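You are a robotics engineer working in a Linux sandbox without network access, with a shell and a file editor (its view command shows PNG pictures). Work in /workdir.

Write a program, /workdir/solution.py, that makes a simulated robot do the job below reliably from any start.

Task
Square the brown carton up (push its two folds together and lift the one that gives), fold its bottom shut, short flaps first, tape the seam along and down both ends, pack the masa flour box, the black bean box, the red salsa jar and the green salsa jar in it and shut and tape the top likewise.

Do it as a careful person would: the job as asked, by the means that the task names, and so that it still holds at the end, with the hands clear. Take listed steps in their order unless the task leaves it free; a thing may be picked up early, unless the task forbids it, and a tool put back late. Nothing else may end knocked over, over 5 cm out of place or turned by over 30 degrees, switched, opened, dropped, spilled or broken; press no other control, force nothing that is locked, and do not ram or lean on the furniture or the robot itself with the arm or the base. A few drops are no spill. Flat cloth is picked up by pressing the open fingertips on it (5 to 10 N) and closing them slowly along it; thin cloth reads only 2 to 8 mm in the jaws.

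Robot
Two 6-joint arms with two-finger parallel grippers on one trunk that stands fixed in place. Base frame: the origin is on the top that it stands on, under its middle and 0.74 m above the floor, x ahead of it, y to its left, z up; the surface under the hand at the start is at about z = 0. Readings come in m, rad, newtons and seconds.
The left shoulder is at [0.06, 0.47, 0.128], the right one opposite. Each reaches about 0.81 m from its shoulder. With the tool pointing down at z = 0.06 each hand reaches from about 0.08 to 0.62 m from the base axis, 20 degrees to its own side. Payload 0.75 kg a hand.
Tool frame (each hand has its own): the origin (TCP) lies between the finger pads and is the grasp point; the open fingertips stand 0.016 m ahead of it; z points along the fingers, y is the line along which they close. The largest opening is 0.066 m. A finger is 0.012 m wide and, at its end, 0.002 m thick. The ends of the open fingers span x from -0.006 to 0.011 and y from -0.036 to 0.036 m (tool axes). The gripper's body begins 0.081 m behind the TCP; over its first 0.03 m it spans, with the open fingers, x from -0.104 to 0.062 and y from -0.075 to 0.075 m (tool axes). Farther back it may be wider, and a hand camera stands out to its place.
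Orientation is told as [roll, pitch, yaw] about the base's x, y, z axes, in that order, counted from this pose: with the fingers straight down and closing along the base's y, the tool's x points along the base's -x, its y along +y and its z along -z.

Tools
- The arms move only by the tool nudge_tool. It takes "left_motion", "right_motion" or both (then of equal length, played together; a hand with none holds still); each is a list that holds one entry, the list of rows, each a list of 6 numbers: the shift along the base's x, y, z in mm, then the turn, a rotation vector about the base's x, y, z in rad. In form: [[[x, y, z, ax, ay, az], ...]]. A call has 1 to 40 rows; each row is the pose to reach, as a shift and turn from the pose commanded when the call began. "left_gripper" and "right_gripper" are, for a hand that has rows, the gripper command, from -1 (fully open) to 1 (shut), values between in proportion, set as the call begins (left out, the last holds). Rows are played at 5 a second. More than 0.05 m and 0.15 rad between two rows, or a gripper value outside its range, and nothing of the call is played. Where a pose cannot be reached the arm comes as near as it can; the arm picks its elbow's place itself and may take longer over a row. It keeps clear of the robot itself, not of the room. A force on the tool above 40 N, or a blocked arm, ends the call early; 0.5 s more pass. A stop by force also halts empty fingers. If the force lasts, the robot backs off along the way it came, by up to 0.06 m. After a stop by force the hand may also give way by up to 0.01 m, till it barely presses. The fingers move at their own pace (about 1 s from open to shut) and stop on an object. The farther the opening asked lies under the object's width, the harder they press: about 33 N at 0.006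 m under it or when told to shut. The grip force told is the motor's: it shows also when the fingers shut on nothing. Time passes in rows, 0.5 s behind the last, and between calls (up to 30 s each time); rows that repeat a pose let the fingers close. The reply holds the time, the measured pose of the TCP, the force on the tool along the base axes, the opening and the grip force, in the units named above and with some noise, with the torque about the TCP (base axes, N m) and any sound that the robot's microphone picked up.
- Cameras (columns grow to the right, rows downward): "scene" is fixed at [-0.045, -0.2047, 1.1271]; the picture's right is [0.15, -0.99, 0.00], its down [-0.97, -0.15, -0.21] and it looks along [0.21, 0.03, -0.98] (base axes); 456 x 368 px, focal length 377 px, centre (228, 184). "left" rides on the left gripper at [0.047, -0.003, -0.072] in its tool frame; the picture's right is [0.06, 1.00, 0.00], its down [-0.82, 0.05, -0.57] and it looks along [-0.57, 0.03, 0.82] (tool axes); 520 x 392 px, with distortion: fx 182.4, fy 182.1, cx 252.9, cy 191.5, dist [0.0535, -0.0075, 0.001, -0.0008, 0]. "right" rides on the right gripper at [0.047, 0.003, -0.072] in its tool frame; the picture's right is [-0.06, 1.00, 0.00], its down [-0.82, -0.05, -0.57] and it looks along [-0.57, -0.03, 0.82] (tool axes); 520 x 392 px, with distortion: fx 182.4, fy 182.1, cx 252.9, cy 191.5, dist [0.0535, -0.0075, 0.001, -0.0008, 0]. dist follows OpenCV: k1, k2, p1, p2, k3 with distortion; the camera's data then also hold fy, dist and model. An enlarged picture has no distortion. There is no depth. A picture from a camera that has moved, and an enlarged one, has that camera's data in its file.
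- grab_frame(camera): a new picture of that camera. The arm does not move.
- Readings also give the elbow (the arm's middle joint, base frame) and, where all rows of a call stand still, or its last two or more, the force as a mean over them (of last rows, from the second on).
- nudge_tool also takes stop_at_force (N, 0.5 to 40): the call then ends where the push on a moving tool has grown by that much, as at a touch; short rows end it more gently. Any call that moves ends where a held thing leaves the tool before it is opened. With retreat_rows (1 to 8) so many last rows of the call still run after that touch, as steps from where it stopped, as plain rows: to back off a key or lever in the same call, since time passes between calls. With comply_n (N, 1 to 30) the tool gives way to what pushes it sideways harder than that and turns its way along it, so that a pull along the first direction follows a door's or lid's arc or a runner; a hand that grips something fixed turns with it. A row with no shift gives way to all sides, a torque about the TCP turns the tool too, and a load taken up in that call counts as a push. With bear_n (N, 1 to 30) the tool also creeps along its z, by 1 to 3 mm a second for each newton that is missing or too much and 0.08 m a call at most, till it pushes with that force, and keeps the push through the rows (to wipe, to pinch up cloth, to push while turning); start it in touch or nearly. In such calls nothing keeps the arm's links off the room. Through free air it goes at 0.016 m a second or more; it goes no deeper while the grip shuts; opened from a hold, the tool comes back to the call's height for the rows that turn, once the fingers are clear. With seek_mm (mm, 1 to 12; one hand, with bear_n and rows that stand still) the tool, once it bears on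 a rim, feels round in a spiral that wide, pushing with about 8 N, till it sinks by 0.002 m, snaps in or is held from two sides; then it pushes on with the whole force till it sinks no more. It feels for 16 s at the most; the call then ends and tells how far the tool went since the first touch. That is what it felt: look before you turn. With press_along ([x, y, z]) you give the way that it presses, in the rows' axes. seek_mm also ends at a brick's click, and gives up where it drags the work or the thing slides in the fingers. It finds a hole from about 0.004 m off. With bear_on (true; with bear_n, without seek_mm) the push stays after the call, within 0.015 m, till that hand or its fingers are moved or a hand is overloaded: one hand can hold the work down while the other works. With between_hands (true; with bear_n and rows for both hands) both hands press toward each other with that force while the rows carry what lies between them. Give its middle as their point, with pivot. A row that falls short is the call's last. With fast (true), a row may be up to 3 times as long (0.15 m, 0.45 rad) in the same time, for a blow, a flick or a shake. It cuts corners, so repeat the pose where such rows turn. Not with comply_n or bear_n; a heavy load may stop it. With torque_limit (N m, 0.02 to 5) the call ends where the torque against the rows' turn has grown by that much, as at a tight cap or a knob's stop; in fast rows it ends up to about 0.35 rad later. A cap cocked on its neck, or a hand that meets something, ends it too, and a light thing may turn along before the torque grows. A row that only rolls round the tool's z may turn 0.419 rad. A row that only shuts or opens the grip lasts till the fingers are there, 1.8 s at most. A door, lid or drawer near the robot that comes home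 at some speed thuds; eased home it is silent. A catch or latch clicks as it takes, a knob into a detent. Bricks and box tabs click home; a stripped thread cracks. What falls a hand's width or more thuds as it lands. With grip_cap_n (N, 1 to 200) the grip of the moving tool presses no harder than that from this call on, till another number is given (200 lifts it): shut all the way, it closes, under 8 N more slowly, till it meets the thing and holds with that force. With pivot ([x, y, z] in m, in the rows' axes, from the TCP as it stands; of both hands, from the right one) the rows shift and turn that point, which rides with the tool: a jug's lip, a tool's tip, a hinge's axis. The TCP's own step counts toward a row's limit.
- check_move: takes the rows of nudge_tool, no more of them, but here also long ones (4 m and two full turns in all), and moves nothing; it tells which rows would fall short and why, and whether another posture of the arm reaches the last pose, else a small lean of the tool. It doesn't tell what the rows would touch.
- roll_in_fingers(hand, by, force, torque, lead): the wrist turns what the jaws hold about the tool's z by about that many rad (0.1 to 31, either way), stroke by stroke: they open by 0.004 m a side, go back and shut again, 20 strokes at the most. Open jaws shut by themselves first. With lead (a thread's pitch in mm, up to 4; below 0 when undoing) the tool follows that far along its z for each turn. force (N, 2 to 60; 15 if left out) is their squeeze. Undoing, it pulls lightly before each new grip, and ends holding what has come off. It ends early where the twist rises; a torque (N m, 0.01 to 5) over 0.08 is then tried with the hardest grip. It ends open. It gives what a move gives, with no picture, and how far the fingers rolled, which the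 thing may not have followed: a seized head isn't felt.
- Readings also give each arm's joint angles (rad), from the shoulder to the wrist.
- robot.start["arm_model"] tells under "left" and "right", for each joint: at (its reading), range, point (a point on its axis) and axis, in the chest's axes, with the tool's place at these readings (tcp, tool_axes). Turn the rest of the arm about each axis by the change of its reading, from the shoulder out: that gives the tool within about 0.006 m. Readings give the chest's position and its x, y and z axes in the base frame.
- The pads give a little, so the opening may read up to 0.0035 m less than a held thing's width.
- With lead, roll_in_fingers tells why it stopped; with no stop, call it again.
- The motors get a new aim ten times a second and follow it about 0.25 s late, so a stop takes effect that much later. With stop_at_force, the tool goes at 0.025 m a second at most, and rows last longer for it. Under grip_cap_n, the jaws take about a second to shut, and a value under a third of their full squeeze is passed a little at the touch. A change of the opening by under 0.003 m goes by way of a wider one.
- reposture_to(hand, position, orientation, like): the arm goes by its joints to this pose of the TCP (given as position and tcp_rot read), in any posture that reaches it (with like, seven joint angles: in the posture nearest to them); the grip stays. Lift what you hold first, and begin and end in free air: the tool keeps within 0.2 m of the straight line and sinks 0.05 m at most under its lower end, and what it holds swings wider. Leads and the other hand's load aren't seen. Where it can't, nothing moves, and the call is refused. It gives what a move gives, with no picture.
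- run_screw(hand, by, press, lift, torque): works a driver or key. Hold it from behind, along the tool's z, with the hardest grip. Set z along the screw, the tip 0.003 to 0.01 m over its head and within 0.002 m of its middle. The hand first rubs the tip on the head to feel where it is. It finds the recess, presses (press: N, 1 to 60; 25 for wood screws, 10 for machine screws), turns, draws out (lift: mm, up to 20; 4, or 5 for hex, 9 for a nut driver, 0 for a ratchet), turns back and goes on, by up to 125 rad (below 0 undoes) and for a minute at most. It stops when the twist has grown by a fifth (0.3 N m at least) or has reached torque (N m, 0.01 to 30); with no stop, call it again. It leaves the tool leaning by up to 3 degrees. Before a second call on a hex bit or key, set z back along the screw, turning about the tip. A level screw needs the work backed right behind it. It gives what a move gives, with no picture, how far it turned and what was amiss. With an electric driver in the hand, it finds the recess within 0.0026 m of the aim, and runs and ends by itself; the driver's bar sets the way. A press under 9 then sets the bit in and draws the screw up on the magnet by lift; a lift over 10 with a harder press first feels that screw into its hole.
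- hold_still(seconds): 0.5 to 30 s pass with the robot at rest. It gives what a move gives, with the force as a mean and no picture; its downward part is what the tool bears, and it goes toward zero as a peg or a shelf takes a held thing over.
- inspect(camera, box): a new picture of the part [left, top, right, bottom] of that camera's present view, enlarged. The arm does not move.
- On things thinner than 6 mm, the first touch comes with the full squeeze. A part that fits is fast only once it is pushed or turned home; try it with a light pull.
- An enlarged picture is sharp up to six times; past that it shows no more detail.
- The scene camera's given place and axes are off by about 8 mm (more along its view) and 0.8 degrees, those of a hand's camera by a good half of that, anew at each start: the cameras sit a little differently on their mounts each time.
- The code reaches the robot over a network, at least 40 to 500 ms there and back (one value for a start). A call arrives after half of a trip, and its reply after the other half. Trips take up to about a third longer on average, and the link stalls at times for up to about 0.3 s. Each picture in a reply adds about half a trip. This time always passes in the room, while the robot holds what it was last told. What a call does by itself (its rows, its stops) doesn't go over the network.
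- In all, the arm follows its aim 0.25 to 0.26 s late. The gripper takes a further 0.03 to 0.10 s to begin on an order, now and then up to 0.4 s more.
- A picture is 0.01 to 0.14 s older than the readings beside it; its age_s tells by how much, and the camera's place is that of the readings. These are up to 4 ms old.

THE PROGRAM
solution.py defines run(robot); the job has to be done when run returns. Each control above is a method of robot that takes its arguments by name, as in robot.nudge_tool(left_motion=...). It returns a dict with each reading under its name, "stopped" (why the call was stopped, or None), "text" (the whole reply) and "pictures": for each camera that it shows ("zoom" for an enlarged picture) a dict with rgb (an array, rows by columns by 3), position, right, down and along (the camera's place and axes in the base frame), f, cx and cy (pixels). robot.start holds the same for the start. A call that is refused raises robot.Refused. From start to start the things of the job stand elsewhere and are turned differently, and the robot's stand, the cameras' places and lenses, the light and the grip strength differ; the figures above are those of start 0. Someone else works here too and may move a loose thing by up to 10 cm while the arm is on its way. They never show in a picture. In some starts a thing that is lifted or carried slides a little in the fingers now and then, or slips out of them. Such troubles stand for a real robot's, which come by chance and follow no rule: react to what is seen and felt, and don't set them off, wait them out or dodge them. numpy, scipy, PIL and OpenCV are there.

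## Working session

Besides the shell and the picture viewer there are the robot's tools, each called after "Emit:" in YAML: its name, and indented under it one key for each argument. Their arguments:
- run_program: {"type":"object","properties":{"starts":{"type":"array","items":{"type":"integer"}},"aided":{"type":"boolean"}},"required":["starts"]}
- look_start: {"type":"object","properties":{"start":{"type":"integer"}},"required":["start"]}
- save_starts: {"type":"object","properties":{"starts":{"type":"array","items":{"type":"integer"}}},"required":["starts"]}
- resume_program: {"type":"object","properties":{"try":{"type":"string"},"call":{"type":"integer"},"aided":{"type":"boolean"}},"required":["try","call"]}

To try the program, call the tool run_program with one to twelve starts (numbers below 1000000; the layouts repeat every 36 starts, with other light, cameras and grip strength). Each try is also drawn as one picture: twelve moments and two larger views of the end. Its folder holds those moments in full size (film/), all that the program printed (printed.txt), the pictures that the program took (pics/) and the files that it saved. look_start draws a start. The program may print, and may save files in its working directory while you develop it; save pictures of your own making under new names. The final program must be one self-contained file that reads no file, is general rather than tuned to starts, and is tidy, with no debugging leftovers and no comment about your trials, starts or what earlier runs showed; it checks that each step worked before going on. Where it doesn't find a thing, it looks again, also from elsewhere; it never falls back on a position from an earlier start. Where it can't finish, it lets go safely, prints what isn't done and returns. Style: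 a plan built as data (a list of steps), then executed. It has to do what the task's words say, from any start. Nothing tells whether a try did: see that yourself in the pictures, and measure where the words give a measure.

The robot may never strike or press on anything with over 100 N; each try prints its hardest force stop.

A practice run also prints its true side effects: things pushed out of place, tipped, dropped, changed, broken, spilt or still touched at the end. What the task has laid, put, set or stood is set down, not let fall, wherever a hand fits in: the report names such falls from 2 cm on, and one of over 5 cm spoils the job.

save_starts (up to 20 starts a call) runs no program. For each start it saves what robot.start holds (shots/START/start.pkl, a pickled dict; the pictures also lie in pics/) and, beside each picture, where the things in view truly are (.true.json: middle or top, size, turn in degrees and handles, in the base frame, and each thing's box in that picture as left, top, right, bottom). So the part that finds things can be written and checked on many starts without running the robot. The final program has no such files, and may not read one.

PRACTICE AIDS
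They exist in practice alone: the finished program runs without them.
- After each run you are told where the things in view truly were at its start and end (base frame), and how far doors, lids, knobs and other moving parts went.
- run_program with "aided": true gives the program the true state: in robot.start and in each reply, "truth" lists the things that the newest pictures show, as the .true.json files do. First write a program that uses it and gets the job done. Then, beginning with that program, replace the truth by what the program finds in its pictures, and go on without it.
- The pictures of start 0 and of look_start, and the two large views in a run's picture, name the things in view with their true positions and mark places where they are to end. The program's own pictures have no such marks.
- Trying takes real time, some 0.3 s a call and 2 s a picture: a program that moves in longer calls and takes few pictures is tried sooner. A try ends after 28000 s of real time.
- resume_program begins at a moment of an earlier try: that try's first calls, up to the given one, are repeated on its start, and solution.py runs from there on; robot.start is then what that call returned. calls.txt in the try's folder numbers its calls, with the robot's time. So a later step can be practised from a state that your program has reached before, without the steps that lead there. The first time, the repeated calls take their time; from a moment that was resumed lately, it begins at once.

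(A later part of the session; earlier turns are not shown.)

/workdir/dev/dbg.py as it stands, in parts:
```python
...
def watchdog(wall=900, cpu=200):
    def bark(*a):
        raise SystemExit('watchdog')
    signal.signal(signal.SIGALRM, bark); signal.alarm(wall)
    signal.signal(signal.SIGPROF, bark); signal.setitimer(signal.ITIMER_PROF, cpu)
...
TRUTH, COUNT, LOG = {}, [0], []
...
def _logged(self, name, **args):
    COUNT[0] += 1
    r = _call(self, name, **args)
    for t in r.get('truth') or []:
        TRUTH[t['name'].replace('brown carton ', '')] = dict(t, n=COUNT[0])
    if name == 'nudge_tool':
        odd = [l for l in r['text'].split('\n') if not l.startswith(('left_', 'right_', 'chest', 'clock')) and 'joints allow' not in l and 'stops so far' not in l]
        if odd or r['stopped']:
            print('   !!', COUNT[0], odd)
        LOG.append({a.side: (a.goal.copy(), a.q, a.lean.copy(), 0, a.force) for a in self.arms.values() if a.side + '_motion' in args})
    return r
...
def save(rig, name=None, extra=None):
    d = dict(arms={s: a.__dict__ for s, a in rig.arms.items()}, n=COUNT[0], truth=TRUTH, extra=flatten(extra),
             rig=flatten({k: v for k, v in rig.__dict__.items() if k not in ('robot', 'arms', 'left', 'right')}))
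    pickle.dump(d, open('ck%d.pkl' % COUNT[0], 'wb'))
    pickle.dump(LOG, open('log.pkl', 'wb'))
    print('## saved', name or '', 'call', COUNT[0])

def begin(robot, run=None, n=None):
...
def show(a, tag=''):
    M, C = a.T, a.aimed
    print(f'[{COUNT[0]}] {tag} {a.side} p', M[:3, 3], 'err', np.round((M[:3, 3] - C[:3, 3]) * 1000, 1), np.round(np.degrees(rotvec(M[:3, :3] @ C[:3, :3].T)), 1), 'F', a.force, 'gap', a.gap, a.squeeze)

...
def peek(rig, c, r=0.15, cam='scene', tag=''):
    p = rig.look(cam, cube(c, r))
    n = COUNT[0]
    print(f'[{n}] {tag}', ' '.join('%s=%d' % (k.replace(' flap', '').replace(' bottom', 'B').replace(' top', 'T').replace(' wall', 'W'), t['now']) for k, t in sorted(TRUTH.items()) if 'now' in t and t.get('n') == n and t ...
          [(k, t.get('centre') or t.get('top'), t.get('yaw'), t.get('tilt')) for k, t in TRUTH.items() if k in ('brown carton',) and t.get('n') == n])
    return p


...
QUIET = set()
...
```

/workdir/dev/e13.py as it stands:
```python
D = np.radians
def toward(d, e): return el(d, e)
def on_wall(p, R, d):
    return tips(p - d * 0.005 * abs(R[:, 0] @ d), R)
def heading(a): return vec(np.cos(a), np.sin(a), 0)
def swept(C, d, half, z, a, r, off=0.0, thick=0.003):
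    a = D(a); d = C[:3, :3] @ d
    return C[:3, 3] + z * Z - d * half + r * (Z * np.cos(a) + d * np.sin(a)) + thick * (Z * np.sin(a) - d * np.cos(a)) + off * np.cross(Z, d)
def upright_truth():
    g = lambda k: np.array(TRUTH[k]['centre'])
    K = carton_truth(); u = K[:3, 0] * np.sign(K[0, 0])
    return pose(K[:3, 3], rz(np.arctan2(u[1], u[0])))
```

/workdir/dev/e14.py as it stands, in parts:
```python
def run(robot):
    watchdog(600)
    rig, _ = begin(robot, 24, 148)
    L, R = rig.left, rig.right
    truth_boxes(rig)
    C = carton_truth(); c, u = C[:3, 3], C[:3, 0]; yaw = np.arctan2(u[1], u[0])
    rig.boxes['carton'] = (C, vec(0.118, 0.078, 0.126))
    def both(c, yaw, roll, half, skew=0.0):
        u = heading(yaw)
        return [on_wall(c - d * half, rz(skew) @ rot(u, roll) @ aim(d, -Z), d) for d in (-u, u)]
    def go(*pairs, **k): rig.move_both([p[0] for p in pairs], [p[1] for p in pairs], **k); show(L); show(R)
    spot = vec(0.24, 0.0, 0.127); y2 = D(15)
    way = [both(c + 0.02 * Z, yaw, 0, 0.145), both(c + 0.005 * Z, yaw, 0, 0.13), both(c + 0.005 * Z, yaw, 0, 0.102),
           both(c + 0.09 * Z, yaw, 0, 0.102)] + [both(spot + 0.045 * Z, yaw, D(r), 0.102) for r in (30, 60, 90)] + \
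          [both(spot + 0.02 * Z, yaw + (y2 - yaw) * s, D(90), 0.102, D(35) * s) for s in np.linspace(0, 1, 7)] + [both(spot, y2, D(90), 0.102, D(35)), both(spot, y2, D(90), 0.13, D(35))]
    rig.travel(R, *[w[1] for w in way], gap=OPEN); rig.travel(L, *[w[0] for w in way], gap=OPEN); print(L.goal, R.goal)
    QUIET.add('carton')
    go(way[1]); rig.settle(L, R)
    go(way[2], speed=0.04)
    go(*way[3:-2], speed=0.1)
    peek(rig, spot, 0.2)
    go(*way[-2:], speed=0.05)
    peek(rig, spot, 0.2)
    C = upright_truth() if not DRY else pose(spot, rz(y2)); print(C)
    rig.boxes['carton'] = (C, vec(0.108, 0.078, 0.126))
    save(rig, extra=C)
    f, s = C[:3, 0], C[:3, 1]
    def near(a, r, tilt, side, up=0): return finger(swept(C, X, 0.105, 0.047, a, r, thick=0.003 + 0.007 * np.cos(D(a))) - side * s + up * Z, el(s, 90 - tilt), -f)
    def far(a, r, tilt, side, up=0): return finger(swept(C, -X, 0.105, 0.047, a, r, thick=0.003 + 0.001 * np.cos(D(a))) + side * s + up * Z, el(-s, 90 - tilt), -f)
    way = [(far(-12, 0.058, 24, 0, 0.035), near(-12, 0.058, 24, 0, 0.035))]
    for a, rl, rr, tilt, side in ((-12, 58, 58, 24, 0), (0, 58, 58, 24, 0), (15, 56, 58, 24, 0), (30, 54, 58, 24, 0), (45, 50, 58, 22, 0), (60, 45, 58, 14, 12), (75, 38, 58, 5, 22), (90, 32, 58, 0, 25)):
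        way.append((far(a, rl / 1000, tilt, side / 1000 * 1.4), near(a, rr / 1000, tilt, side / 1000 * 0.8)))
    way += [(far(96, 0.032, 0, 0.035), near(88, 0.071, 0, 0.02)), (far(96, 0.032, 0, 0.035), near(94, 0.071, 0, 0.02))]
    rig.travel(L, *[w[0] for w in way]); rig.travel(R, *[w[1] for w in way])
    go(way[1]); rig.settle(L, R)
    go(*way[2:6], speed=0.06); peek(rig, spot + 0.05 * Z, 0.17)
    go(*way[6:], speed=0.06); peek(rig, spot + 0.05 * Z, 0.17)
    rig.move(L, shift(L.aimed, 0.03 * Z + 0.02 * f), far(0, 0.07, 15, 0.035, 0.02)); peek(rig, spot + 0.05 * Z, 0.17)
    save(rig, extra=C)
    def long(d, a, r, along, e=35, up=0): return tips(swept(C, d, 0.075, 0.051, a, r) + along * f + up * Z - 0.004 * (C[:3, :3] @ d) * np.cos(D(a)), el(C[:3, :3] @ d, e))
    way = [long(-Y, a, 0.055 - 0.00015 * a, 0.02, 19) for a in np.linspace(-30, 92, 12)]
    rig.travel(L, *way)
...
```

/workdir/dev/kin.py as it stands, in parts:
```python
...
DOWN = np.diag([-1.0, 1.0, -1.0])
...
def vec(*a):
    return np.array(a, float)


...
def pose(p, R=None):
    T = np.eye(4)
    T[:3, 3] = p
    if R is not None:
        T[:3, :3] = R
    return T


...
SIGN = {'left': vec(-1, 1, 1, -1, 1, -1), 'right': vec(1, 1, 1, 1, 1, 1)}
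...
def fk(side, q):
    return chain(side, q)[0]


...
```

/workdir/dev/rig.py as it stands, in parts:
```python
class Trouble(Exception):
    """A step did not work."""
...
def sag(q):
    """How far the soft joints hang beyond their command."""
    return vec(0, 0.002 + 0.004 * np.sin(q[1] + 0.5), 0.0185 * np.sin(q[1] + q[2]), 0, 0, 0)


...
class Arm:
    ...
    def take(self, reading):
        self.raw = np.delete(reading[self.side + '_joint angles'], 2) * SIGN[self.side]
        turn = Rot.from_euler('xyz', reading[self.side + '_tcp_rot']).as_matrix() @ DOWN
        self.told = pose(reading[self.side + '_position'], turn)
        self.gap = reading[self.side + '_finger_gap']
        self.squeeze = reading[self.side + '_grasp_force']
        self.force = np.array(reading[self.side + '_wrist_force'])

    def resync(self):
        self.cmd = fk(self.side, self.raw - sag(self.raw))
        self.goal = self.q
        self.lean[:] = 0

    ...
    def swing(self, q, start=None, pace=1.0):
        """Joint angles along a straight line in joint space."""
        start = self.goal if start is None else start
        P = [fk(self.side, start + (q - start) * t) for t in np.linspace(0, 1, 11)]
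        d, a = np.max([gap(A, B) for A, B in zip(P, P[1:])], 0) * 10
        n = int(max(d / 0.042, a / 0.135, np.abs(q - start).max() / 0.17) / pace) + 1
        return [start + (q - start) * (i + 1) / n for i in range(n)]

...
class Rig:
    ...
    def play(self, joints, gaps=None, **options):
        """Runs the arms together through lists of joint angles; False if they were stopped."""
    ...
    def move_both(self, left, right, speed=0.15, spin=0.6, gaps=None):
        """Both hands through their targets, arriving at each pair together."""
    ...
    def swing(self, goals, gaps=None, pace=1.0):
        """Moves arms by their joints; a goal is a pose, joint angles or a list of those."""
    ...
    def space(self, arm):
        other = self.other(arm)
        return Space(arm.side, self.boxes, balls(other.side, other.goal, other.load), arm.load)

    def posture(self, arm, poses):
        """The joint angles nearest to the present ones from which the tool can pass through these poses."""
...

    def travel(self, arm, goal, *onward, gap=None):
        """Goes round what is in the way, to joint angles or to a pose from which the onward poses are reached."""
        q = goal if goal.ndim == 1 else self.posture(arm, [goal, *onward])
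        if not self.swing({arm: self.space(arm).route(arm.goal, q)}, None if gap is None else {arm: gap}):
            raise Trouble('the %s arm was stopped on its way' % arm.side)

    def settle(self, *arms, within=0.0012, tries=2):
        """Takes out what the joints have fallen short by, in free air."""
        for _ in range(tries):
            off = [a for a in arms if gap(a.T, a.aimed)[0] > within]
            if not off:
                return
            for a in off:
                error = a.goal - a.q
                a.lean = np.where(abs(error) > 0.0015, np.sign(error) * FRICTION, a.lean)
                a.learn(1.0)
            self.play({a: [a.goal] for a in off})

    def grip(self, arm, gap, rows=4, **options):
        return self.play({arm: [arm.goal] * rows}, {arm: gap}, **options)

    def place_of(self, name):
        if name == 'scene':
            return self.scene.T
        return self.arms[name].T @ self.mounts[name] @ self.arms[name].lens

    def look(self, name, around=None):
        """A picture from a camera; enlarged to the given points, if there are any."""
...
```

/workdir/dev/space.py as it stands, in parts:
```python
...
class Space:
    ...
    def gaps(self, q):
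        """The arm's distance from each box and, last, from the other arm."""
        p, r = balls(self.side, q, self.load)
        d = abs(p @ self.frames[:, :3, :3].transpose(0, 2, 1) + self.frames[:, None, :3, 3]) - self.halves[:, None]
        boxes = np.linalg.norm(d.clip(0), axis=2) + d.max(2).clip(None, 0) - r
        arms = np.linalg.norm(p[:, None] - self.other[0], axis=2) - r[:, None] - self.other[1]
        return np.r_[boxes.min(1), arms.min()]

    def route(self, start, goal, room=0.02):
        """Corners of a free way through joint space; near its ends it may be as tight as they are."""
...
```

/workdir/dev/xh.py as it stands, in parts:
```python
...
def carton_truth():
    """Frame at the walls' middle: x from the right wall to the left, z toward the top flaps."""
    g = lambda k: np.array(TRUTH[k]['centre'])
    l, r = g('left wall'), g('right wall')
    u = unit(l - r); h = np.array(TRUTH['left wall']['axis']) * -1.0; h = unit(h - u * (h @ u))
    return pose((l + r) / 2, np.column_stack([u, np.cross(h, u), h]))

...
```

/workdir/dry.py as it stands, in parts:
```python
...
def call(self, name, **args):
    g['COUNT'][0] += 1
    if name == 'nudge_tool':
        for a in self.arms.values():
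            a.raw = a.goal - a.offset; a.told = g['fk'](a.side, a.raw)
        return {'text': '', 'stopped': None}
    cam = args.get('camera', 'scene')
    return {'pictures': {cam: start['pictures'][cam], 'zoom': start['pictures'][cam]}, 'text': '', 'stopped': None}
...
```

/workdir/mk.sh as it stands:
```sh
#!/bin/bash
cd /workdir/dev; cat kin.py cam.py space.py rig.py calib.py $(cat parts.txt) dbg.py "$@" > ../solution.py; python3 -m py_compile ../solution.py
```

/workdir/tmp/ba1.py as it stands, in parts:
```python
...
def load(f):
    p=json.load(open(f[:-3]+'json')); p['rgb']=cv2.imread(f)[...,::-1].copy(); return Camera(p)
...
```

```bash
cd /workdir/dev; python3 - <<'E'
s=open('rig.py').read()
a=s.index("    def travel(self"); b=s.index("    def settle(self")
s=s[:a]+'''    def travel(self, arm, goal, *onward, gap=None):
        """Goes round what is in the way, to joint angles or to a pose from which the onward poses are reached."""
        q = goal if goal.ndim == 1 else self.posture(arm, [goal, *onward])
        for _ in range(3):
            corners, start = [], arm.goal
            for end in self.space(arm).route(arm.goal, q):
                if start[4] * end[4] < 0:
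                    before, after = np.clip((start[4] - np.sign(start[4]) * vec(0.2, -0.2)) / (start[4] - end[4]), 0, 1)
                    self.swing({arm: corners + [start + (end - start) * before]})
                    self.cross(arm, start + (end - start) * after)
                    corners = []
                corners.append(end)
                start = end
            if self.swing({arm: corners}, None if gap is None else {arm: gap}) and np.abs(arm.q - q).max() < 0.2:
                return
            arm.resync()
        raise Trouble('the %s arm was stopped on its way' % arm.side)

    def cross(self, arm, q):
        """Takes the wrist through its stretched posture, where poses do not tell the joints apart."""
        raw = q - arm.offset - sag(q)
        T = fk(arm.side, raw)
        self.call('reposture_to', hand=arm.side, position=T[:3, 3].tolist(), like=np.insert(raw * SIGN[arm.side], 2, 0).tolist(),
                  orientation=Rot.from_matrix(T[:3, :3] @ DOWN).as_euler('xyz').tolist())
        arm.cmd, arm.goal = T, q

'''+s[b:]
open('rig.py','w').write(s)
s=open('../dry.py').read()
s=s.replace("    cam = args.get","    if name == 'reposture_to': return {}\n    cam = args.get")
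open('../dry.py','w').write(s)
s=open('e14.py').read()
a=s.index("    C = carton_truth(); c, u"); b=s.index("    f, s = C[:3, 0]")
s=s[:a]+'''    def go(*pairs, **k): rig.move_both([p[0] for p in pairs], [p[1] for p in pairs], **k); show(L); show(R)
    spot = C[:3, 3]; QUIET.add('carton')
'''+s[b:]
s=s.replace("rig, _ = begin(robot, 24, 148)","rig, C = begin(robot, 28, 158)")
s=s.replace("    go(way[1]); rig.settle(L, R)\n    go(*way[2:6]","    show(L); show(R); go(way[1]); rig.settle(L, R)\n    go(*way[2:6]")
open('e15.py','w').write(s)
s=open('dbg.py').read()
s=s.replace("    if name == 'nudge_tool':\n        odd","    if name == 'reposture_to': print('   repost', COUNT[0], r['text'][:200].split('left_position')[0].replace('\\n', ' '))\n    if name == 'nudge_tool':\n        odd")
open('dbg.py','w').write(s)
E
../mk.sh xh.py e13.py e15.py; ../dry.py
```

```text
   ~~ 166 left {'arm': -6}
   ~~ 166 right {'arm': -6}
   ~~ 168 left {'arm': -3}
   ~~ 173 left {'arm': -2} 
dry run OK, calls 174
```

Emit:
resume_program:
  try: "028_start0"
  call: 158
  aided: true

```text
start 0: the program ran to its end; ended at 350 s after 18 calls; force stops 0; side effects: kit carton right bottom is still touched; picture: runs/029_start0/film.png
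truly, at the start (base frame, m): masa flour box middle [0.235, 0.176, 0.038], turned 149.0 degrees; brown carton inside top [0.012, -0.191, 0.079], turned -89.0 degrees; black bean box middle [0.312, -0.132, 0.033], turned 86.0 degrees; red salsa jar middle [0.41, 0.084, 0.036], turned 130.0 degrees; green salsa jar middle [0.223, -0.033, 0.036], turned 179.0 degrees; red tape gun middle [0.328, -0.435, 0.029], turned -87.0 degrees; brown carton back top flap middle [0.147, -0.339, 0.011], turned to 0.0 degrees (shut 90.0, open 0.0); brown carton back wall middle [0.058, -0.34, 0.011], turned to 178.0 degrees (shut 90.0, open 0.0); brown carton front top flap middle [0.145, -0.189, 0.002], turned to 0.0 degrees (shut 90.0, open 0.0); brown carton left top flap middle [0.141, -0.159, 0.008], turned to 0.0 degrees (shut 90.0, open 0.0); brown carton back bottom flap middle [-0.031, -0.341, 0.011], turned to 0.0 degrees (shut 90.0, open 0.0); carton leaflet middle [0.603, -0.216, 0.133], turned -76.0 degrees; brown carton left wall middle [0.056, -0.16, 0.008], turned to 2.0 degrees (shut 90.0, open 0.0)
truly, at the end (base frame, m): brown carton middle [0.231, 0.039, 0.127], turned -167.0 degrees; brown carton inside top [0.248, -0.036, 0.171], turned -167.0 degrees; black bean box middle [0.423, 0.371, 0.033], turned -179.0 degrees; red salsa jar middle [0.423, 0.58, 0.036], turned -166.0 degrees; green salsa jar middle [0.437, 0.475, 0.036], turned -109.0 degrees; brown carton front bottom flap middle [0.231, 0.038, 0.215], turned to 1.5 degrees (shut 90.0, open 0.0); brown carton right bottom flap middle [0.183, -0.049, 0.175], turned to 87.5 degrees (shut 90.0, open 0.0); brown carton back bottom flap middle [0.271, -0.111, 0.215], turned to -1.3 degrees (shut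 90.0, open 0.0); brown carton left bottom flap middle [0.346, -0.014, 0.21], turned to 14.8 degrees (shut 90.0, open 0.0); brown carton back wall middle [0.271, -0.11, 0.126], turned to 87.6 degrees (shut 90.0, open 0.0); brown carton right wall middle [0.147, -0.059, 0.126], turned to 92.4 degrees (shut 90.0, open 0.0); brown carton left wall middle [0.355, -0.012, 0.126], turned to 92.4 degrees (shut 90.0, open 0.0); brown carton front top flap middle [0.23, 0.04, 0.038], turned to -2.2 degrees (shut 90.0, open 0.0); brown carton back top flap middle [0.271, -0.108, 0.038], turned to 2.8 degrees (shut 90.0, open 0.0); brown carton right top flap middle [0.147, -0.059, 0.042], turned to 0.1 degrees (shut 90.0, open 0.0); brown carton left top flap middle [0.355, -0.012, 0.042], turned to 0.2 degrees (shut 90.0, open 0.0)
truly, parts that move: brown carton back top flap turns from 90 (shut) to 0 (open) degrees: 0 at the start, -0.1 to 3 on the way, 2.8 at the end; brown carton back wall turns from 90 (shut) to 0 (open) degrees: 178 at the start, 85.6 to 178 on the way, 87.6 at the end; brown carton front top flap turns from 90 (shut) to 0 (open) degrees: 0 at the start, -2.4 to 0.6 on the way, -2.2 at the end; brown carton left top flap turns from 90 (shut) to 0 (open) degrees: 0 at the start, 0 to 0.2 on the way, 0.2 at the end; brown carton back bottom flap turns from 90 (shut) to 0 (open) degrees: 0 at the start, -1.5 to 0 on the way, -1.3 at the end; brown carton left wall turns from 90 (shut) to 0 (open) degrees: 2 at the start, 2 to 94.4 on the way, 92.4 at the end; brown carton right wall turns from 90 (shut) to 0 (open) degrees: 82.7 at the start, 82.7 to 94.4 on the way, 92.4 at the end; brown carton right top flap turns from 90 (shut) to 0 (open) degrees: 0.1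 at the start, 0.1 to 0.1 on the way, 0.1 at the end
   repost 161 clock: 319.6 
[162]  left p [0.3899 0.0442 0.2791] err [ 0.9 -1.5 -2.8] [-0.2 -0.1  0. ] F [-1.   0.7  1.2] gap 0.0655 0.1
[162]  right p [ 0.1504 -0.0165  0.2818] err [0.7 1.8 1.2] [ 0.1 -0.1  0. ] F [-1.6  1.4  3.6] gap 0.0659 0.0
[163]  left p [0.392  0.0433 0.2382] err [ 3.1 -2.4 -8.7] [0.7 0.4 0. ] F [  9.1 -11.    3.4] gap 0.0655 0.0
[163]  right p [ 0.151  -0.0159  0.2406] err [ 1.3  2.5 -5.1] [-0.7  0.1 -0.1] F [ 1.7 10.   3.3] gap 0.0659 0.1
[166]  left p [0.3513 0.0408 0.2415] err [ 9.6  6.9 12.5] [-1.  -1.6  1.5] F [ 4.7 -1.7  6.2] gap 0.0653 0.1
[166]  right p [ 0.192  -0.003   0.2473] err [-13.1   1.7   9.6] [1.5 0.4 1.3] F [-6.4 -7.8  0.3] gap 0.0659 0.1
[167]  backT=0 backW=86 frontB=0 leftB=26 leftT=0 leftW=93 rightB=24 rightT=0 rightW=93 [('brown carton', [0.214, 0.085, 0.126], -166.0, 90)]
   ~~ 168 left {'arm': -6}
   ~~ 168 right {'arm': -6}
[168]  left p [0.347  0.0692 0.2075] err [11.2  7.6 17. ] [-1.5 -2.4  1.4] F [ 6.1 -2.2 10.3] gap 0.0648 0.0
[168]  right p [ 0.2325 -0.0075  0.1975] err [-10.3   2.1   9. ] [1.5 0.1 1.2] F [-1.1  5.1  7.7] gap 0.0659 0.2
[169]  backB=-1 backT=0 backW=92 frontB=0 frontT=0 leftB=30 leftT=0 leftW=87 rightB=84 rightW=87 [('brown carton', [0.201, 0.076, 0.126], -155.0, 90)]
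   ~~ 170 left {'arm': -3}
[171]  backB=-1 backT=1 backW=92 frontB=0 frontT=0 leftB=14 leftW=87 rightB=86 rightT=0 rightW=87 [('brown carton', [0.205, 0.073, 0.127], -155.0, 90)]
## saved  call 171
[173]  right p [ 0.2439 -0.0132  0.1943] err [ 1.1 -3.6  5.8] [ 0.5 -0.2  0.1] F [-0.6 -2.   5. ] gap 0.0659 0.0
[173]  left p [0.2503 0.0802 0.233 ] err [6.9 4.8 4.6] [-0.5  0.1  1.6] F [-1.2 10.4  1.3] gap 0.0658 0.3
[174]  backB=-1 backT=2 backW=87 frontB=3 frontT=0 leftB=14 leftW=92 rightB=87 rightT=0 rightW=92 [('brown carton', [0.224, 0.059, 0.127], -165.0, 90)]
   ~~ 175 left {'arm': -2}
[175]  right p [ 0.2452 -0.013   0.1942] err [ 2.4 -3.5  5.7] [ 0.7 -0.3  0.2] F [-0.6 -2.3  2.7] gap 0.0659 0.0
[175]  left p [0.2483 0.0597 0.191 ] err [0.9 1.4 2.6] [-0.3  0.   0.6] F [0.2 1.1 4.6] gap 0.0657 0.1
[176]  backB=-1 backT=2 backW=87 frontB=1 frontT=-2 leftB=14 leftW=92 rightB=87 rightT=0 rightW=92 [('brown carton', [0.231, 0.039, 0.127], -167.0, 90)]
## saved  call 176
```

```bash
cd /workdir; tail -18 runs/029_start0/calls.txt | head -8; ./mont.py last zoom 3 420
```

```text
159 312.6 s nudge_tool
160 318.0 s nudge_tool
161 319.6 s reposture_to
162 323.6 s nudge_tool
163 324.9 s nudge_tool
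164 326.1 s nudge_tool
165 327.3 s nudge_tool
166 329.9 s nudge_tool
/workdir/runs/029_start0 6
```

View /workdir/tmp/m.png

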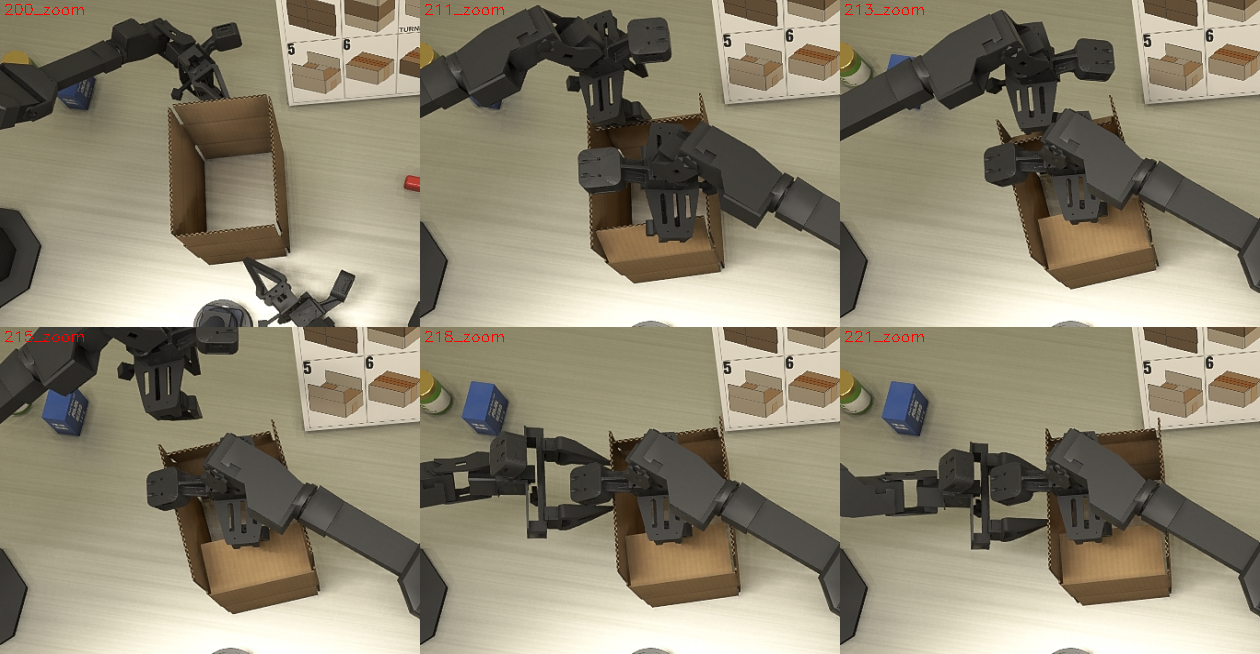

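```bash
cd /workdir/dev; python3 - <<'E'
s=open('e15.py').read()
a=s.index("    go(*way[2:6]")
s=s[:a]+'''    for w in way[2:9]:
        go(w, speed=0.06); print([l for l in rig.heard.split('\\n') if not l.startswith(('left_', 'right_', 'chest', 'clock'))])
        peek(rig, spot + 0.05 * Z, 0.17)
        if w is way[5]:
            rig.look('left'); rig.look('right')
'''
s=s.replace("    rig.travel(L, *[w[0] for w in way]); rig.travel(R, *[w[1] for w in way])","    rig.travel(L, *[w[0] for w in way]); rig.travel(R, *[w[1] for w in way]); save(rig, extra=C)")
open('e16.py','w').write(s)
E
../mk.sh xh.py e13.py e16.py; ../dry.py
```

```text
   ~~ 178 left {'arm': -5}
   ~~ 178 right {'arm': -5} 
dry run OK, calls 179
```

Emit:
resume_program:
  try: "028_start0"
  call: 158
  aided: true

```text
start 0: the program ran to its end; ended at 343 s after 23 calls; force stops 0; side effects: kit carton left bottom is still touched; kit carton right bottom is still touched; picture: runs/030_start0/film.png
truly, at the start (base frame, m): masa flour box middle [0.235, 0.176, 0.038], turned 149.0 degrees; brown carton inside top [0.012, -0.191, 0.079], turned -89.0 degrees; black bean box middle [0.312, -0.132, 0.033], turned 86.0 degrees; red salsa jar middle [0.41, 0.084, 0.036], turned 130.0 degrees; green salsa jar middle [0.223, -0.033, 0.036], turned 179.0 degrees; red tape gun middle [0.328, -0.435, 0.029], turned -87.0 degrees; brown carton back top flap middle [0.147, -0.339, 0.011], turned to 0.0 degrees (shut 90.0, open 0.0); brown carton back wall middle [0.058, -0.34, 0.011], turned to 178.0 degrees (shut 90.0, open 0.0); brown carton front top flap middle [0.145, -0.189, 0.002], turned to 0.0 degrees (shut 90.0, open 0.0); brown carton left top flap middle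 [0.141, -0.159, 0.008], turned to 0.0 degrees (shut 90.0, open 0.0); brown carton back bottom flap middle [-0.031, -0.341, 0.011], turned to 0.0 degrees (shut 90.0, open 0.0); carton leaflet middle [0.603, -0.216, 0.133], turned -76.0 degrees; brown carton left wall middle [0.056, -0.16, 0.008], turned to 2.0 degrees (shut 90.0, open 0.0)
truly, at the end (base frame, m): brown carton middle [0.197, 0.074, 0.126], turned -155.0 degrees; brown carton inside top [0.229, 0.005, 0.171], turned -155.0 degrees; black bean box middle [0.423, 0.371, 0.033], turned -179.0 degrees; red salsa jar middle [0.423, 0.58, 0.036], turned -166.0 degrees; green salsa jar middle [0.437, 0.475, 0.036], turned -109.0 degrees; brown carton left bottom flap middle [0.307, 0.041, 0.207], turned to 27.0 degrees (shut 90.0, open 0.0); brown carton right bottom flap middle [0.163, -0.028, 0.182], turned to 77.1 degrees (shut 90.0, open 0.0); brown carton back bottom flap middle [0.255, -0.07, 0.215], turned to -2.2 degrees (shut 90.0, open 0.0); brown carton left wall middle [0.323, 0.048, 0.126], turned to 87.0 degrees (shut 90.0, open 0.0); brown carton front bottom flap middle [0.196, 0.075, 0.215], turned to -1.5 degrees (shut 90.0, open 0.0); brown carton back wall middle [0.254, -0.068, 0.126], turned to 93.0 degrees (shut 90.0, open 0.0); brown carton right wall middle [0.129, -0.042, 0.126], turned to 87.0 degrees (shut 90.0, open 0.0); brown carton left top flap middle [0.323, 0.048, 0.042], turned to 0.2 degrees (shut 90.0, open 0.0); brown carton back top flap middle [0.254, -0.068, 0.038], turned to 0.9 degrees (shut 90.0, open 0.0); brown carton right top flap middle [0.129, -0.042, 0.042], turned to 0.1 degrees (shut 90.0, open 0.0); brown carton front top flap middle [0.197, 0.074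, 0.038], turned to 0.2 degrees (shut 90.0, open 0.0)
truly, parts that move: brown carton back top flap turns from 90 (shut) to 0 (open) degrees: 0 at the start, -0.8 to 0.9 on the way, 0.9 at the end; brown carton back wall turns from 90 (shut) to 0 (open) degrees: 178 at the start, 87.5 to 178 on the way, 93 at the end; brown carton front top flap turns from 90 (shut) to 0 (open) degrees: 0 at the start, 0 to 1.1 on the way, 0.2 at the end; brown carton left top flap turns from 90 (shut) to 0 (open) degrees: 0 at the start, 0 to 0.2 on the way, 0.2 at the end; brown carton back bottom flap turns from 90 (shut) to 0 (open) degrees: 0 at the start, -5.4 to 0 on the way, -2.2 at the end; brown carton left wall turns from 90 (shut) to 0 (open) degrees: 2 at the start, 2 to 92.5 on the way, 87 at the end; brown carton right wall turns from 90 (shut) to 0 (open) degrees: 92.5 at the start, 84 to 92.5 on the way, 87 at the end; brown carton right bottom flap turns from 90 (shut) to 0 (open) degrees: -0 at the start, -0 to 77.1 on the way, 77.1 at the end
llow a turn about the tool's z of: [3.665, -2.269]", 'stops so far: 5, the hardest at 60 N']
[171]  backT=0 backW=90 frontB=0 leftB=14 leftT=0 leftW=89 rightB=14 rightT=0 rightW=89 [('brown carton', [0.215, 0.085, 0.126], -167.0, 90)]
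[172]  left p [0.3469 0.0378 0.2407] err [ 5.2  3.9 11.6] [-1.3 -1.   0.9] F [ 3.6 -1.1  5.6] gap 0.0653 0.0
[172]  right p [ 0.1916 -0.0036  0.2471] err [-13.4   1.1   9.4] [1.3 0.5 1.5] F [-6.3 -8.7 -1.5] gap 0.0659 0.0
["left joints allow a turn about the tool's z of: [2.618, -3.316]", "right joints allow a turn about the tool's z of: [3.665, -2.269]", 'stops so far: 5, the hardest at 60 N']
[173]  backT=0 backW=90 frontB=0 leftB=27 leftT=0 leftW=89 rightB=29 rightT=0 rightW=89 [('brown carton', [0.215, 0.085, 0.126], -167.0, 90)]
[176]  left p [0.3416 0.0505 0.2346] err [ 7.6  3.6 17.7] [-2.1 -1.6  1.4] F [-0.5  4.5  0.1] gap 0.065 0.1
[176]  right p [ 0.2057 -0.0077  0.2371] err [-12.3   1.4  11.1] [1.7 0.4 1.5] F [-6.6 -8.7 -1.2] gap 0.0659 0.1
["left joints allow a turn about the tool's z of: [2.618, -3.316]", "right joints allow a turn about the tool's z of: [3.665, -2.269]", 'stops so far: 5, the hardest at 60 N']
[177]  backB=-2 backT=0 backW=96 frontB=0 frontT=0 leftB=31 leftT=0 leftW=84 rightB=43 rightT=0 rightW=84 [('brown carton', [0.214, 0.087, 0.126], -162.0, 90)]
[178]  left p [0.3399 0.0618 0.2211] err [ 7.1  3.6 16.9] [-2.1 -1.8  1.1] F [-1.2  6.6  2.7] gap 0.065 0.0
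[178]  right p [ 0.2155 -0.0102  0.2242] err [-11.3   2.2  13.3] [2.4 0.3 1.1] F [-4.4 -7.7  1.7] gap 0.0659 0.1
["left joints allow a turn about the tool's z of: [2.618, -3.316]", "right joints allow a turn about the tool's z of: [3.665, -2.443]", 'stops so far: 5, the hardest at 60 N']
[179]  backB=-5 backT=0 backW=96 frontB=-1 frontT=0 leftB=34 leftT=0 leftW=84 rightB=58 rightT=0 rightW=84 [('brown carton', [0.207, 0.083, 0.126], -158.0, 90)]
   ~~ 180 left {'arm': -5}
   ~~ 180 right {'arm': -5}
[180]  left p [0.3428 0.066  0.2106] err [ 6.9  4.3 16.6] [-1.9 -1.6  1. ] F [-2.   8.6  0.5] gap 0.065 0.1
[180]  right p [ 0.2208 -0.0113  0.2052] err [-9.3  1.3 11.2] [1.7 0.1 0.9] F [-4.5 -8.9  0.5] gap 0.0659 0.1
["left joints allow a turn about the tool's z of: [2.618, -3.316]", "right joints allow a turn about the tool's z of: [3.665, -2.443]", 'stops so far: 5, the hardest at 60 N']
[181]  backB=-2 backT=0 backW=93 frontB=-1 frontT=0 leftB=27 leftT=0 leftW=87 rightB=77 rightT=0 rightW=87 [('brown carton', [0.197, 0.074, 0.126], -155.0, 90)]
```

```bash
cd /workdir; grep -v 'joints allow' runs/030_start0/printed.txt | head -24 | cut -c1-170; python3 - <<'E'
import pickle,numpy as np
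np.set_printoptions(precision=1,suppress=True,linewidth=150)
for l in pickle.load(open('/workdir/runs/029_start0/log.pkl','rb')):
    print(' | '.join('%s e%s lean%s'%(s[0],(v[1]-v[0])*1000,v[2]*1000) for s,v in l.items()))
E
```

```text
   repost 161 clock: 319.5 
## saved  call 162
[162]  left p [0.3905 0.0443 0.2777] err [ 1.5 -1.4 -4.2] [-0.  -0.1 -0.2] F [ 1.  -0.3  1.1] gap 0.0655 0.0
[162]  right p [ 0.1506 -0.0167  0.2811] err [1.  1.6 0.5] [ 0.  -0.  -0.1] F [-0.2  1.9  2.7] gap 0.0659 0.2
[163]  left p [0.392  0.0437 0.2385] err [ 3.1 -1.9 -8.4] [0.7 0.5 0. ] F [ 10.3 -10.4   4.6] gap 0.0655 0.0
[163]  right p [ 0.1517 -0.0165  0.2408] err [ 2.1  1.9 -4.8] [-0.6  0.  -0.3] F [ 2.6 10.9  2.8] gap 0.0659 0.1
[166]  left p [0.3787 0.0429 0.2499] err [ 1.3 -0.   0.9] [-0.3 -0.1  0.1] F [ 8.2 -9.4  4.7] gap 0.0655 0.0
[166]  right p [ 0.1566 -0.0169  0.2546] err [-4.4 -1.2  5.6] [ 0.5 -0.3  0.6] F [-2.6 -9.5 -5.3] gap 0.0659 0.0
[167]  backT=0 backW=91 frontB=0 leftB=0 leftT=0 leftW=88 rightT=0 rightW=88 [('brown carton', [0.216, 0.082, 0.127], -166.0, 90)]
[168]  left p [0.3689 0.0426 0.2498] err [5.9 3.1 3.7] [-0.5 -0.6  0.8] F [10.6 -8.1  4.6] gap 0.0655 0.2
[168]  right p [ 0.1665 -0.0127  0.2547] err [-9.6 -0.6  5.2] [0.5 0.1 1.3] F [-5.8 -9.7 -5.7] gap 0.0659 0.1
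[169]  backT=0 backW=91 frontB=0 leftB=7 leftT=0 leftW=88 rightB=6 rightT=0 rightW=88 [('brown carton', [0.215, 0.083, 0.127], -166.0, 90)]
[170]  left p [0.3598 0.0413 0.2482] err [9.4 4.8 8.5] [-0.9 -1.   1.2] F [11.  -6.8  7.1] gap 0.0652 0.0
[170]  right p [ 0.1758 -0.0084  0.2528] err [-15.5   0.2   7.1] [0.9 0.5 1.8] F [-7.1 -9.5 -3.6] gap 0.0659 0.1
[171]  backT=0 backW=90 frontB=0 leftB=14 leftT=0 leftW=89 rightB=14 rightT=0 rightW=89 [('brown carton', [0.215, 0.085, 0.126], -167.0, 90)]
[172]  left p [0.3469 0.0378 0.2407] err [ 5.2  3.9 11.6] [-1.3 -1.   0.9] F [ 3.6 -1.1  5.6] gap 0.0653 0.0
[172]  right p [ 0.1916 -0.0036  0.2471] err [-13.4   1.1   9.4] [1.3 0.5 1.5] F [-6.3 -8.7 -1.5] gap 0.0659 0.0
[173]  backT=0 backW=90 frontB=0 leftB=27 leftT=0 leftW=89 rightB=29 rightT=0 rightW=89 [('brown carton', [0.215, 0.085, 0.126], -167.0, 90)]
[176]  left p [0.3416 0.0505 0.2346] err [ 7.6  3.6 17.7] [-2.1 -1.6  1.4] F [-0.5  4.5  0.1] gap 0.065 0.1
[176]  right p [ 0.2057 -0.0077  0.2371] err [-12.3   1.4  11.1] [1.7 0.4 1.5] F [-6.6 -8.7 -1.2] gap 0.0659 0.1
[177]  backB=-2 backT=0 backW=96 frontB=0 frontT=0 leftB=31 leftT=0 leftW=84 rightB=43 rightT=0 rightW=84 [('brown carton', [0.214, 0.087, 0.126], -162.0, 90)]
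[178]  left p [0.3399 0.0618 0.2211] err [ 7.1  3.6 16.9] [-2.1 -1.8  1.1] F [-1.2  6.6  2.7] gap 0.065 0.0
[178]  right p [ 0.2155 -0.0102  0.2242] err [-11.3   2.2  13.3] [2.4 0.3 1.1] F [-4.4 -7.7  1.7] gap 0.0659 0.1
[179]  backB=-5 backT=0 backW=96 frontB=-1 frontT=0 leftB=34 leftT=0 leftW=84 rightB=58 rightT=0 rightW=84 [('brown carton', [0.207, 0.083, 0.126], -158.0, 90)]
l e[-0.6 -0.7  2.6 -5.3 -9.2  3.4] lean[-3.  4.  7.  4. -2. -4.]
r e[  22.2   15.4  -27.   111.2  -15.1 -126.6] lean[-3. -4. -7. -4.  2.  4.]
r e[ -1.    6.  -10.8   0.2   2.1   0.4] lean[-3.  4.  7. -4.  2. -4.]
l e[ -0.6  24.6 -12.4   4.8   3.7   0.1] lean[-3.  -4.   7.  -0.1 -2.   4. ] | r e[-1.  16.4 -6.5 -2.   2.8  2.5] lean[-3.  -4.   7.   3.2 -2.  -4. ]
l e[ -0.6   0.6  -0.4 -10.2   0.7   5.1] lean[-3. -4.  7. -4. -2.  4.] | r e[-1.  -1.6  3.5  0.  -4.2 -2.5] lean[-3. -4.  7.  4. -2. -4.]
l e[-0.6 -1.4  3.6 10.8 -1.3 -3.9] lean[-3. -4.  7.  4. -2. -4.]
l e[ 18.1 -19.7  -5.8  15.6  -4.3  -5.9] lean[-3.  4.  7.  4.  2. -4.] | r e[ 19.1 -21.    4.5  18.6  -4.   -3.8] lean[-3.  4. -7. -4.  2. -4.]
l e[ 20.5 -32.5  -2.9  20.6  -9.7  -2.4] lean[-3.   2.3  7.   4.  -2.  -4. ] | r e[ 16.1 -24.5  10.9  12.7 -10.3  -4.6] lean[-3.   0.5  7.  -4.  -2.  -4. ]
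l e[ -1.6  10.4 -20.    7.9  15.3  -2.7] lean[ 3. -4.  7. -4. -2.  4.]
l e[  0.2 -25.7 -11.   48.3 -12.2 -52.1] lean[-3. -4.  7. -4. -2.  4.]
l e[ 16.1 -12.9  -0.5   1.3 -10.8 -11.2] lean[-3.  4. -7. -4. -2.  4.]
l e[ -0.2  -7.4   2.4 -17.7  -7.    9.5] lean[-3.  4.  7. -4.  2.  4.]
```

```bash
cd /workdir/dev; cat > e17.py <<'E'
def run(robot):
    watchdog(900)
    global FRICTION, sag
    FRICTION = np.zeros(6); sag = lambda q: np.zeros(6)
    rig, _ = begin(robot)
    L, R = rig.left, rig.right
    rig.boxes['low'] = (pose((0, 0, 0)), vec(2, 2, 0.12)); rig.boxes['leaflet'] = (pose((0.55, -0.28, 0.13)), vec(0.15, 0.32, 0.14))
    rnd = np.random.default_rng(int(robot.start['right_position'][0] * 1e4)); data = []
    for a in (L, R): rig.cross(a, a.q + vec(0, -0.1, 0, 0, 0, 0))
    for i in range(16):
        qs = {}
        for a, sg in ((L, -1), (R, 1)):
            sp = rig.space(a)
            for _ in range(2000):
                q = vec(sg * rnd.uniform(-0.3, 0.7), rnd.uniform(-0.8, 0.9), rnd.uniform(0.5, 2.6), rnd.uniform(-1.5, 1.5), rnd.uniform(0.35, 1.8), rnd.uniform(-1.5, 1.5))
                if -sg * fk(a.side, q)[1, 3] > 0.17 and all(sp.gaps(a.goal + (q - a.goal) * t).min() > 0.03 for t in np.linspace(0.2, 1, 12)): break
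            qs[a] = q
        d = rnd.choice([-1, 1], 6) * 0.06
        for k, s in enumerate((1, -1)):
            js = {}
            for a, q in qs.items():
                js[a] = a.swing(q - s * d); js[a] += a.swing(q, q - s * d, 0.5)
            n = max(map(len, js.values()))
            for a in js: js[a] = [a.goal] * (n - len(js[a])) + js[a]
            rig.play(js)
            for a in (L, R):
                data.append((a.side, qs[a], s * np.sign(d), a.raw.copy(), a.force.copy(), a.torque.copy()))
    pickle.dump(data, open('id.pkl', 'wb'))
E
sed -i "s/^        self.force = np.array(reading\[self.side + '_wrist_force'\])/&\n        self.torque = np.array(reading[self.side + '_wrist_torque'])/" rig.py
../mk.sh xh.py e17.py; ../dry.py
```

```text
 
dry run OK, calls 34
```

Emit:
run_program:
  starts: [1,2,3]

```text
start 1: the program ran to its end; ended at 99 s after 34 calls; force stops 0; side effects: none; picture: runs/031_start1/film.png
truly, at the start (base frame, m): masa flour box middle [0.305, 0.028, 0.038], turned 100.0 degrees; brown carton inside top [0.049, -0.234, 0.079], turned -90.0 degrees; black bean box middle [0.22, -0.069, 0.033], turned -131.0 degrees; red salsa jar middle [0.389, -0.048, 0.036], turned -157.0 degrees; green salsa jar middle [0.091, -0.072, 0.036], turned 159.0 degrees; red tape gun middle [0.324, -0.428, 0.029], turned -88.0 degrees; brown carton back top flap middle [0.184, -0.382, 0.011], turned to 0.0 degrees (shut 90.0, open 0.0); carton leaflet middle [0.599, -0.258, 0.133], turned -105.0 degrees; brown carton back wall middle [0.095, -0.383, 0.011], turned to 178.0 degrees (shut 90.0, open 0.0); brown carton front top flap middle [0.183, -0.233, 0.002], turned to 0.0 degrees (shut 90.0, open 0.0); brown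 carton left top flap middle [0.179, -0.202, 0.008], turned to 0.0 degrees (shut 90.0, open 0.0)
truly, at the end (base frame, m): masa flour box middle [0.305, 0.028, 0.038], turned 100.0 degrees; brown carton inside top [0.049, -0.234, 0.079], turned -90.0 degrees; black bean box middle [0.22, -0.069, 0.033], turned -131.0 degrees; red salsa jar middle [0.389, -0.048, 0.036], turned -157.0 degrees; green salsa jar middle [0.091, -0.072, 0.036], turned 159.0 degrees; carton leaflet middle [0.599, -0.258, 0.133], turned -105.0 degrees
truly, parts that move: brown carton back top flap turns from 90 (shut) to 0 (open) degrees: 0 at the start, 0 to 0 on the way, 0 at the end; brown carton back wall turns from 90 (shut) to 0 (open) degrees: 178 at the start, 178 to 178 on the way, 178 at the end; brown carton front top flap turns from 90 (shut) to 0 (open) degrees: 0 at the start, 0 to 0 on the way, 0 at the end; brown carton left top flap turns from 90 (shut) to 0 (open) degrees: 0 at the start, 0 to 0 on the way, 0 at the end; brown carton back bottom flap turns from 90 (shut) to 0 (open) degrees: 0 at the start, 0 to 0 on the way, 0 at the end
   repost 1 clock: 0.9 
   repost 2 clock: 1.7

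start 2: the program ran to its end; ended at 114 s after 34 calls; force stops 0; side effects: none; picture: runs/031_start2/film.png
truly, at the start (base frame, m): masa flour box middle [0.356, -0.048, 0.038], turned 67.0 degrees; black bean box middle [0.381, -0.15, 0.033], turned -172.0 degrees; red salsa jar middle [0.148, 0.049, 0.036], turned -126.0 degrees; green salsa jar middle [0.227, -0.07, 0.036], turned -19.0 degrees; carton leaflet middle [0.531, -0.3, 0.133], turned -90.0 degrees; red tape gun middle [0.315, -0.444, 0.029], turned -86.0 degrees; brown carton back top flap middle [0.186, -0.395, 0.011], turned to 0.0 degrees (shut 90.0, open 0.0); brown carton front top flap middle [0.186, -0.245, 0.002], turned to 0.0 degrees (shut 90.0, open 0.0); brown carton left top flap middle [0.182, -0.215, 0.008], turned to 0.0 degrees (shut 90.0, open 0.0); brown carton back wall middle [0.097, -0.395, 0.011], turned to 178.0 degrees (shut 90.0, open 0.0); brown carton left wall middle [0.097, -0.215, 0.008], turned to 2.0 degrees (shut 90.0, open 0.0); brown carton back bottom flap middle [0.008, -0.395, 0.011], turned to 0.0 degrees (shut 90.0, open 0.0); brown carton left bottom flap middle [0.012, -0.215, 0.008], turned to 0.0 degrees (shut 90.0, open 0.0); brown carton front bottom flap middle [0.008, -0.245, 0.002], turned to 0.0 degrees (shut 90.0, open 0.0)
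truly, at the end (base frame, m): masa flour box middle [0.356, -0.048, 0.038], turned 67.0 degrees; black bean box middle [0.381, -0.15, 0.033], turned -172.0 degrees; red salsa jar middle [0.148, 0.049, 0.036], turned -126.0 degrees; green salsa jar middle [0.227, -0.07, 0.036], turned -19.0 degrees
truly, parts that move: brown carton back top flap turns from 90 (shut) to 0 (open) degrees: 0 at the start, 0 to 0 on the way, 0 at the end; brown carton front top flap turns from 90 (shut) to 0 (open) degrees: 0 at the start, 0 to 0 on the way, 0 at the end; brown carton left top flap turns from 90 (shut) to 0 (open) degrees: 0 at the start, 0 to 0 on the way, 0 at the end; brown carton back wall turns from 90 (shut) to 0 (open) degrees: 178 at the start, 178 to 178 on the way, 178 at the end; brown carton left wall turns from 90 (shut) to 0 (open) degrees: 2 at the start, 2 to 2 on the way, 2 at the end; brown carton back bottom flap turns from 90 (shut) to 0 (open) degrees: 0 at the start, 0 to 0 on the way, 0 at the end; brown carton left bottom flap turns from 90 (shut) to 0 (open) degrees: 0 at the start, 0 to 0 on the way, 0 at the end; brown carton front bottom flap turns from 90 (shut) to 0 (open) degrees: 0 at the start, 0 to 0 on the way, 0 at the end
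   repost 1 clock: 1.0 
   repost 2 clock: 1.9 
   ~~ 31 right {'leaflet': -20}

start 3: the program ran to its end; ended at 107 s after 34 calls; force stops 0; side effects: none; picture: runs/031_start3/film.png
truly, at the start (base frame, m): masa flour box middle [0.143, 0.043, 0.038], turned 114.0 degrees; brown carton inside top [0.004, -0.229, 0.079], turned -73.0 degrees; black bean box middle [0.375, -0.117, 0.033], turned 21.0 degrees; red salsa jar middle [0.267, -0.12, 0.036], turned 112.0 degrees; green salsa jar middle [0.283, 0.009, 0.036], turned 46.0 degrees; red tape gun middle [0.316, -0.372, 0.029], turned -87.0 degrees; brown carton back top flap middle [0.175, -0.333, 0.011], turned to 0.0 degrees (shut 90.0, open 0.0); brown carton back wall middle [0.09, -0.359, 0.011], turned to 178.0 degrees (shut 90.0, open 0.0); brown carton front top flap middle [0.132, -0.19, 0.002], turned to 0.0 degrees (shut 90.0, open 0.0); carton leaflet middle [0.553, -0.331, 0.133], turned -83.0 degrees; brown carton back bottom flap middle [0.005, -0.385, 0.011], turned to 0.0 degrees (shut 90.0, open 0.0); brown carton left top flap middle [0.119, -0.162, 0.008], turned to 0.0 degrees (shut 90.0, open 0.0); brown carton left wall middle [0.038, -0.187, 0.008], turned to 2.0 degrees (shut 90.0, open 0.0); brown carton front bottom flap middle [-0.038, -0.241, 0.002], turned to 0.0 degrees (shut 90.0, open 0.0)
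truly, at the end (base frame, m): masa flour box middle [0.143, 0.043, 0.038], turned 114.0 degrees; brown carton inside top [0.004, -0.229, 0.079], turned -73.0 degrees; black bean box middle [0.375, -0.117, 0.033], turned 21.0 degrees; red salsa jar middle [0.267, -0.12, 0.036], turned 112.0 degrees; green salsa jar middle [0.283, 0.009, 0.036], turned 46.0 degrees
truly, parts that move: brown carton back top flap turns from 90 (shut) to 0 (open) degrees: 0 at the start, 0 to 0 on the way, 0 at the end; brown carton back wall turns from 90 (shut) to 0 (open) degrees: 178 at the start, 178 to 178 on the way, 178 at the end; brown carton front top flap turns from 90 (shut) to 0 (open) degrees: 0 at the start, 0 to 0 on the way, 0 at the end; brown carton back bottom flap turns from 90 (shut) to 0 (open) degrees: 0 at the start, 0 to 0 on the way, 0 at the end; brown carton left top flap turns from 90 (shut) to 0 (open) degrees: 0 at the start, 0 to 0 on the way, 0 at the end; brown carton left wall turns from 90 (shut) to 0 (open) degrees: 2 at the start, 2 to 2 on the way, 2 at the end; brown carton front bottom flap turns from 90 (shut) to 0 (open) degrees: 0 at the start, 0 to 0 on the way, 0 at the end; brown carton left bottom flap turns from 90 (shut) to 0 (open) degrees: 0 at the start, 0 to 0 on the way, 0 at the end
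   repost 1 clock: 0.9 
   repost 2 clock: 1.8
```

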